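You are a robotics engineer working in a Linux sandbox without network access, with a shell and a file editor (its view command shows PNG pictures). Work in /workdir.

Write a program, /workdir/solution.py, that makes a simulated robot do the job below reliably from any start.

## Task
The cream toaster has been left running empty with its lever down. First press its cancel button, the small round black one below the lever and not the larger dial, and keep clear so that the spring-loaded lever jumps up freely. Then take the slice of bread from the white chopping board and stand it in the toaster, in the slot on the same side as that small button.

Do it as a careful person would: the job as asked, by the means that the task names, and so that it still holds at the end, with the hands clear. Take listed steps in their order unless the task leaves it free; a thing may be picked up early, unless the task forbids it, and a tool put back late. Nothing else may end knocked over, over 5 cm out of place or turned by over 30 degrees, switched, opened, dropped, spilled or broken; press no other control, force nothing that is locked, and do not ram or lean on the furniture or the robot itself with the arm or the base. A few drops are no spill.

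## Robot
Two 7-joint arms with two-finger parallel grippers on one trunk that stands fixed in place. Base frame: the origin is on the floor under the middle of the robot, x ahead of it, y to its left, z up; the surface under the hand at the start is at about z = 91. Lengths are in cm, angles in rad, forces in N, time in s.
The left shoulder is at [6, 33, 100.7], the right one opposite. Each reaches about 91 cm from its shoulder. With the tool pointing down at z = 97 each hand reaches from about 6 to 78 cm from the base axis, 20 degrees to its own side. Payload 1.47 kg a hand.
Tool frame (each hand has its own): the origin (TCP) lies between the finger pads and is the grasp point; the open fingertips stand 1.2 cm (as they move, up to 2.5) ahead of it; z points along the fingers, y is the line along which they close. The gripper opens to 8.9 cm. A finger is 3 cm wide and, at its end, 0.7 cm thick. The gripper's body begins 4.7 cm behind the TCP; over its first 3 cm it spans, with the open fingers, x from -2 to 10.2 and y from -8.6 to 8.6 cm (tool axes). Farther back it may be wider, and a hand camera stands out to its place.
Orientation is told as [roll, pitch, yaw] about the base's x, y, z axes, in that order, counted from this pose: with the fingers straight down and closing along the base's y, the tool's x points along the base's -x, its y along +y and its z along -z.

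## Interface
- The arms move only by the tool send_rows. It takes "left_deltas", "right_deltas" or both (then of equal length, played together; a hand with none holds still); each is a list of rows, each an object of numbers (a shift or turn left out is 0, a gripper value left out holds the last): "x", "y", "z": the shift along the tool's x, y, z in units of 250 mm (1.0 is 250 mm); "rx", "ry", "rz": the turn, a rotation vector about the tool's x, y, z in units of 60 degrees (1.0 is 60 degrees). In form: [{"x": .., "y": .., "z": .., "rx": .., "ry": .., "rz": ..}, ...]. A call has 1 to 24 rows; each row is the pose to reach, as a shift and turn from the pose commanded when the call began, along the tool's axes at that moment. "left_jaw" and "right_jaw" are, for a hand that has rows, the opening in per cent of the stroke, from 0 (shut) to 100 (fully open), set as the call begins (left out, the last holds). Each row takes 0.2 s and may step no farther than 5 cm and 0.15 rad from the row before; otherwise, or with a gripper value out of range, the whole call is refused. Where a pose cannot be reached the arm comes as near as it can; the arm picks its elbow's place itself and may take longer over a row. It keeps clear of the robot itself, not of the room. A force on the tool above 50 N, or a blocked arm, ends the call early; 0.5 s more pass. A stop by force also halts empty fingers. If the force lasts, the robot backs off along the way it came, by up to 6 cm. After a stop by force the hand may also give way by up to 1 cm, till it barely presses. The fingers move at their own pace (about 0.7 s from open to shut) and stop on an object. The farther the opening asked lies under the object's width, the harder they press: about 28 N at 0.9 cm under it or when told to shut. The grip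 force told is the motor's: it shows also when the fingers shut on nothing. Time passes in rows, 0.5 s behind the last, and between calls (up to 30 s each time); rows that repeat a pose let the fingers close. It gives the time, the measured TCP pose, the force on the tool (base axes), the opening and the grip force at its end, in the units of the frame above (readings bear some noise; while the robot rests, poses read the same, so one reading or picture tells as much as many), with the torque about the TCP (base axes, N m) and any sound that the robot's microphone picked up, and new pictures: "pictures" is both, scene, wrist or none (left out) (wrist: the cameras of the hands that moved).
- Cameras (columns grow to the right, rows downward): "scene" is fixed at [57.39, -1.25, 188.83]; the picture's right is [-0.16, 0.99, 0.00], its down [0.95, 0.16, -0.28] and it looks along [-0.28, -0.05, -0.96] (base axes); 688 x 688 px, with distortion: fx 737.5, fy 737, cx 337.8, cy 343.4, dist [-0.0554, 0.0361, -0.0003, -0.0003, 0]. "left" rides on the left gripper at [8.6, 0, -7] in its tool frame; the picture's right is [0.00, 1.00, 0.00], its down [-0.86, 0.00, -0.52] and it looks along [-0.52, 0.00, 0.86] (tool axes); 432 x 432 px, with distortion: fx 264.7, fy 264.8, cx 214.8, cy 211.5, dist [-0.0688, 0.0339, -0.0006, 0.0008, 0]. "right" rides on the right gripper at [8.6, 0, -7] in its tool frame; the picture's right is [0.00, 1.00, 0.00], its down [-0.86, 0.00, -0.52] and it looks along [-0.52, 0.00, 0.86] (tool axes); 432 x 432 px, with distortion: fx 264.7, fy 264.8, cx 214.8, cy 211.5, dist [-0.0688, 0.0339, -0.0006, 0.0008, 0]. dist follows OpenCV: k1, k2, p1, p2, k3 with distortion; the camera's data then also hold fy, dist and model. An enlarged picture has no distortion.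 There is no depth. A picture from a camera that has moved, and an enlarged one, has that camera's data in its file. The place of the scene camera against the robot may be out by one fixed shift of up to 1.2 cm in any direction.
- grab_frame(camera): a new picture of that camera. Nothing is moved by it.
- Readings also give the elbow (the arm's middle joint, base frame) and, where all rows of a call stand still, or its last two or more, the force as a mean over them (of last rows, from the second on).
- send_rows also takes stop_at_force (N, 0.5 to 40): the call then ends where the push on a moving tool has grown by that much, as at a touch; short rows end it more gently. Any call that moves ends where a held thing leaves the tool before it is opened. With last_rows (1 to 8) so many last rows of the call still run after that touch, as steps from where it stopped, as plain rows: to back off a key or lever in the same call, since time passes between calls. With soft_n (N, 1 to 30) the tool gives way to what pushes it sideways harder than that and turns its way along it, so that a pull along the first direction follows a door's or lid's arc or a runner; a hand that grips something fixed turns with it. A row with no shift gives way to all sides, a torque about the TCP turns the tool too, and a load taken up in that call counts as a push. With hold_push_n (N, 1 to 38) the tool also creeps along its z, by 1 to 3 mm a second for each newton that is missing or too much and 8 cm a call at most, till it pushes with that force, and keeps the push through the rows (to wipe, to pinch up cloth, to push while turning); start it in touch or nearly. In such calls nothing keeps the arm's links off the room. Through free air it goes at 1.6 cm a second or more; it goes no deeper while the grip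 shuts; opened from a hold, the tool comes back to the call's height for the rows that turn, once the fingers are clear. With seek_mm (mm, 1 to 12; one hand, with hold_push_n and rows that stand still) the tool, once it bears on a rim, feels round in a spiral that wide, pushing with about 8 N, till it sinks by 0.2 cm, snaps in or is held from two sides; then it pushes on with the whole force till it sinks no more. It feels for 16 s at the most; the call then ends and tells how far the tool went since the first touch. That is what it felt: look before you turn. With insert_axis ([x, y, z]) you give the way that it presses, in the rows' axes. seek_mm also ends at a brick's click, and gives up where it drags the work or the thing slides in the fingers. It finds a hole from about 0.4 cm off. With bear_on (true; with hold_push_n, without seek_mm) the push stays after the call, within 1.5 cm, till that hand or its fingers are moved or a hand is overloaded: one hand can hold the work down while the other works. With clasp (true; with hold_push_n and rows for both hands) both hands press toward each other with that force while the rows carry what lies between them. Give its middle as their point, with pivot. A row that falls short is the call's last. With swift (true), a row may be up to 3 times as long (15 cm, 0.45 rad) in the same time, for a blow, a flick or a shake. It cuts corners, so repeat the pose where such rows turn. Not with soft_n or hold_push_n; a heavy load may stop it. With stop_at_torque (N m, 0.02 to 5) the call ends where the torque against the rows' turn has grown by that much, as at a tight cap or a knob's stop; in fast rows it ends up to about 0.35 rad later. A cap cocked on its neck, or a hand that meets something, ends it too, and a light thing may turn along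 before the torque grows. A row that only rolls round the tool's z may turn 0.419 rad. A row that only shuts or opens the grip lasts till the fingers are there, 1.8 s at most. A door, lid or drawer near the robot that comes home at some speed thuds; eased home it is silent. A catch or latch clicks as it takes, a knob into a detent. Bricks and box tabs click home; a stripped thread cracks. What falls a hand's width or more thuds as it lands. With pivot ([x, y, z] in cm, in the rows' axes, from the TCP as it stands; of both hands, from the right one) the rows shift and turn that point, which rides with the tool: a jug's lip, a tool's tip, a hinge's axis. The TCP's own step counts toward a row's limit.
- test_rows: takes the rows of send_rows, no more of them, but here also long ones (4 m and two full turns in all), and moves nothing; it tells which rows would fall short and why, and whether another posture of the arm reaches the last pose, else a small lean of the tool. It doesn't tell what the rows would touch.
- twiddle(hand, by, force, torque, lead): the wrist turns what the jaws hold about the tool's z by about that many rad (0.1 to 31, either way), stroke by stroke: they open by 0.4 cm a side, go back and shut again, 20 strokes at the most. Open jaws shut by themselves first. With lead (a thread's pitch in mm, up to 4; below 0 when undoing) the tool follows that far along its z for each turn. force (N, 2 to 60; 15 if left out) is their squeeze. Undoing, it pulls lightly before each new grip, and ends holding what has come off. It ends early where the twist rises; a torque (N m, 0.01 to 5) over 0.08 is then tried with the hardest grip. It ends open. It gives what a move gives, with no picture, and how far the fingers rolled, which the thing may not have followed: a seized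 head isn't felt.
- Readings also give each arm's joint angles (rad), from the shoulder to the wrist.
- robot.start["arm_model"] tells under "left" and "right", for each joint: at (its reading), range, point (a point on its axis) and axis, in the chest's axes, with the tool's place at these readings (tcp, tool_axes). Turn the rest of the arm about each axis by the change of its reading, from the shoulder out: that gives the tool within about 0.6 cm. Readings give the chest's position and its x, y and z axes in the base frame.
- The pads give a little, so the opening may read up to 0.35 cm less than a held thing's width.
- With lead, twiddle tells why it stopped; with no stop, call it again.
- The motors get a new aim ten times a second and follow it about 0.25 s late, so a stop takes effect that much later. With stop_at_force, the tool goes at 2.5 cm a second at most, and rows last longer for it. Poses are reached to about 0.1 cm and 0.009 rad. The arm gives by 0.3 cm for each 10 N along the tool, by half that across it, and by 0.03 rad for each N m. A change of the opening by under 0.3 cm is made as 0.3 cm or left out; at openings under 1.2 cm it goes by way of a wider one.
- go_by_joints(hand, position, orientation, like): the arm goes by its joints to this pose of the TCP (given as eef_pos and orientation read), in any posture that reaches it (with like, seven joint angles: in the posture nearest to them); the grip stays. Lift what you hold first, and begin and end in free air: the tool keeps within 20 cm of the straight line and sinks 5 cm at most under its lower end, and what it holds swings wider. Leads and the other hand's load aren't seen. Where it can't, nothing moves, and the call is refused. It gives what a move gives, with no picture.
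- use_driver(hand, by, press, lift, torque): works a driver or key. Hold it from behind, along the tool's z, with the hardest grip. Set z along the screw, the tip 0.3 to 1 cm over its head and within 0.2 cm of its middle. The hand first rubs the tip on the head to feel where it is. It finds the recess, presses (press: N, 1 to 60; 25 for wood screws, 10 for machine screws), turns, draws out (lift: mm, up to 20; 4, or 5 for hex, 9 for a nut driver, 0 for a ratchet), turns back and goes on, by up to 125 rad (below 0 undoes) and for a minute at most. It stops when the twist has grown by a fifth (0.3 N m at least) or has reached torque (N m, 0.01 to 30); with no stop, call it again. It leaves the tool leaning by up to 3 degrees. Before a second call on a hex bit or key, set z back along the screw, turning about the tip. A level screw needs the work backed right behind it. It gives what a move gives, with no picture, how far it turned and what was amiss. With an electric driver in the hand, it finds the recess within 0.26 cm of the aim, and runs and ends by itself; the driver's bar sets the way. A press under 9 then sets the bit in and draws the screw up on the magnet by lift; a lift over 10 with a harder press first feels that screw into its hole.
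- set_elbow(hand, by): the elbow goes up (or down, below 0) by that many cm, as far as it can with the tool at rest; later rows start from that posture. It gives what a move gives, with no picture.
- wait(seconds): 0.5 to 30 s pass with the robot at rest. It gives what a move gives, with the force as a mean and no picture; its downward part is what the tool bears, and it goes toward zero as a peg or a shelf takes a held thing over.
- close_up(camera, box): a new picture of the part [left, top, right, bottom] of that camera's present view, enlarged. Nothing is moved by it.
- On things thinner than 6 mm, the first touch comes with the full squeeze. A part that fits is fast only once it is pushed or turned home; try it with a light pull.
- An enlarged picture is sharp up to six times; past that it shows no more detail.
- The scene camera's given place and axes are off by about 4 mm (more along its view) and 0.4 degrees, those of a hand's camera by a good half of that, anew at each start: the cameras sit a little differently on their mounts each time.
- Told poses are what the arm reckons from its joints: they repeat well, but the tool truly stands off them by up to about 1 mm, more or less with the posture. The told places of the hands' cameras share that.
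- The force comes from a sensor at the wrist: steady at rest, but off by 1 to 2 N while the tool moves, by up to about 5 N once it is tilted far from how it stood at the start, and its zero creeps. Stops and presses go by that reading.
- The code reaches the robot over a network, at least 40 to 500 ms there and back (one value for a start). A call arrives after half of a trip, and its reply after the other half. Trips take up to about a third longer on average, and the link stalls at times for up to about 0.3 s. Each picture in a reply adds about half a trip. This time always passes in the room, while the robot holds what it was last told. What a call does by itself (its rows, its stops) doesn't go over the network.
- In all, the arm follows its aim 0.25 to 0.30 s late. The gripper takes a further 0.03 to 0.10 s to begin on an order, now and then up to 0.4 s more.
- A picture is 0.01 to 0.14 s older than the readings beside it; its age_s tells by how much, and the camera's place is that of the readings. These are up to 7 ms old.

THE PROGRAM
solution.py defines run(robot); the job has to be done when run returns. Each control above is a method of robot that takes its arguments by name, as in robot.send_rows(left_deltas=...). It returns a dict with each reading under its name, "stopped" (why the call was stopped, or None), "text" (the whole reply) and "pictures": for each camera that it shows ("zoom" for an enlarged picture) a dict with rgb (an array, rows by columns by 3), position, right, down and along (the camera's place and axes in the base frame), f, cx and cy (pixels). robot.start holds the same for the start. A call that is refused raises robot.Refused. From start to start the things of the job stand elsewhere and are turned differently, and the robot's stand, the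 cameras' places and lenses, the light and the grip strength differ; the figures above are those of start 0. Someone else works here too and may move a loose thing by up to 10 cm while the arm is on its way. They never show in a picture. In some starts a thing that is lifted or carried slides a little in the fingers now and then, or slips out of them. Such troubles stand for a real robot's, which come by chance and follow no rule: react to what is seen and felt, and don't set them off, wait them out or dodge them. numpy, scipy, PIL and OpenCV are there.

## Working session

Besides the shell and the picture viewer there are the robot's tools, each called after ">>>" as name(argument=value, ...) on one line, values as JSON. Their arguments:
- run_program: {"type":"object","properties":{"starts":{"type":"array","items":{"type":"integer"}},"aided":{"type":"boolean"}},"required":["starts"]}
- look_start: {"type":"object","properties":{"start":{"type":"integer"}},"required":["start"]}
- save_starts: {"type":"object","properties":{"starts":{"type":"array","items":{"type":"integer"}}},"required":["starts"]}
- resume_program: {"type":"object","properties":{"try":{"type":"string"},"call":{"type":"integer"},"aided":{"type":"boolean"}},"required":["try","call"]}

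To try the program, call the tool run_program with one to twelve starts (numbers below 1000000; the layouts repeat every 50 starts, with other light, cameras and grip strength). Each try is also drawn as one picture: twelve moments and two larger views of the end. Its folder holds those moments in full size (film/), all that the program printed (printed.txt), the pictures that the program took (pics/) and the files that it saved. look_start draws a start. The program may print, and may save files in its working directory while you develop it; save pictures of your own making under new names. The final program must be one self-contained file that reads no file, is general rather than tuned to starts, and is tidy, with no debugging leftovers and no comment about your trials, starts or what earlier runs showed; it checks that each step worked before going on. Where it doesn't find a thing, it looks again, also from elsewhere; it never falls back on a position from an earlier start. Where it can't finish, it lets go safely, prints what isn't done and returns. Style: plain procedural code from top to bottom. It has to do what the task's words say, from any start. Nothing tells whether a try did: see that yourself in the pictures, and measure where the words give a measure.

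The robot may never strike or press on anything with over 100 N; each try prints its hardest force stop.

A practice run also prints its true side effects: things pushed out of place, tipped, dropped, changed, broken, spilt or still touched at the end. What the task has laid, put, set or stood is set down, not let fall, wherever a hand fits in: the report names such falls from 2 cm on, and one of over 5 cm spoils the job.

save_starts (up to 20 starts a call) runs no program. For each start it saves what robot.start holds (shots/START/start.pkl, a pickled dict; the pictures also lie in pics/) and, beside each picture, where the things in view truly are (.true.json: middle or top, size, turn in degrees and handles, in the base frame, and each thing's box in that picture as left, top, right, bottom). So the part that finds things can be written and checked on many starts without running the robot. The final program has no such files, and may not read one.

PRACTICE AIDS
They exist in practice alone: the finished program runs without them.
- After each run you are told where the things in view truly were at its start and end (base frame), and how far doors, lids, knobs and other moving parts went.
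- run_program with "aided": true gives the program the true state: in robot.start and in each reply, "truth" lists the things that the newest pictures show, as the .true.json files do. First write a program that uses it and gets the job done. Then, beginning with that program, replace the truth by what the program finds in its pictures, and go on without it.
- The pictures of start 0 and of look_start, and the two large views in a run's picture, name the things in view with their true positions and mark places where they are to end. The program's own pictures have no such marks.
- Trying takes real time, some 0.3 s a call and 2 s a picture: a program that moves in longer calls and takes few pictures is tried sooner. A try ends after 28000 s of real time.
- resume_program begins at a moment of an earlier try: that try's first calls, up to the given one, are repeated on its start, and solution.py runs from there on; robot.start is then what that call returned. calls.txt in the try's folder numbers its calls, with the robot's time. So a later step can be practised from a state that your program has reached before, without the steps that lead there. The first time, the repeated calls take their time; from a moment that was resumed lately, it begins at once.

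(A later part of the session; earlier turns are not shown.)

View /workdir/pics/ends.png

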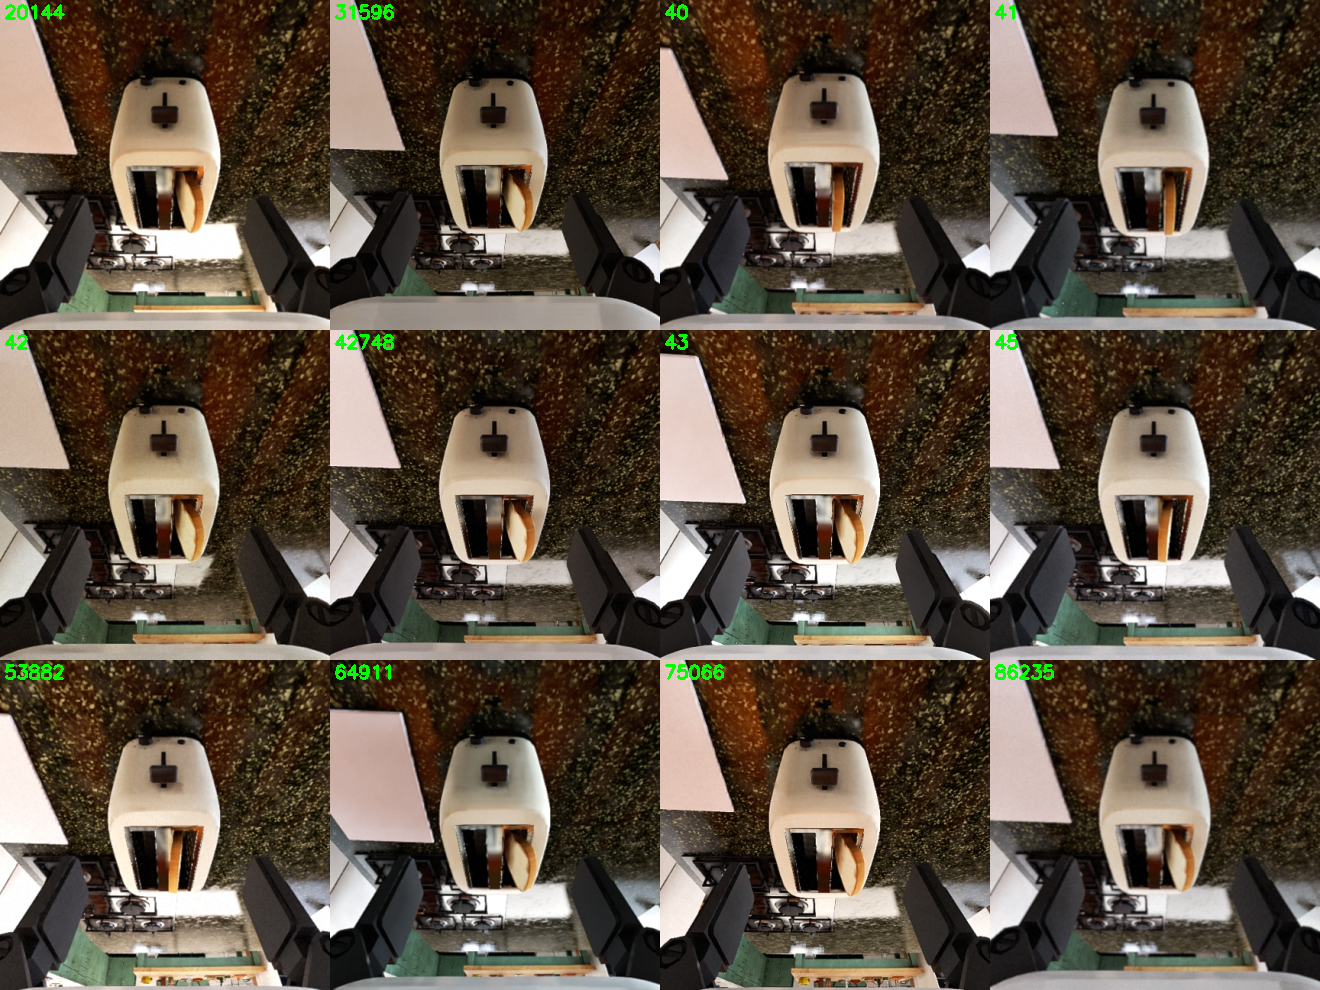

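```bash
cd /workdir && md5sum solution.py dev/final_v1.py && python3 -c "import ast;ast.parse(open('solution.py').read());print('parses')" && wc -l solution.py && grep -nE "open\(|truth|imwrite|pickle|np\.load|np\.save" solution.py || echo "no file access or truth use"
```

```text
1796dc4b1fcdbbe50de37411bb3bbe95  solution.py
1796dc4b1fcdbbe50de37411bb3bbe95  dev/final_v1.py
parses
747 solution.py
no file access or truth use
```

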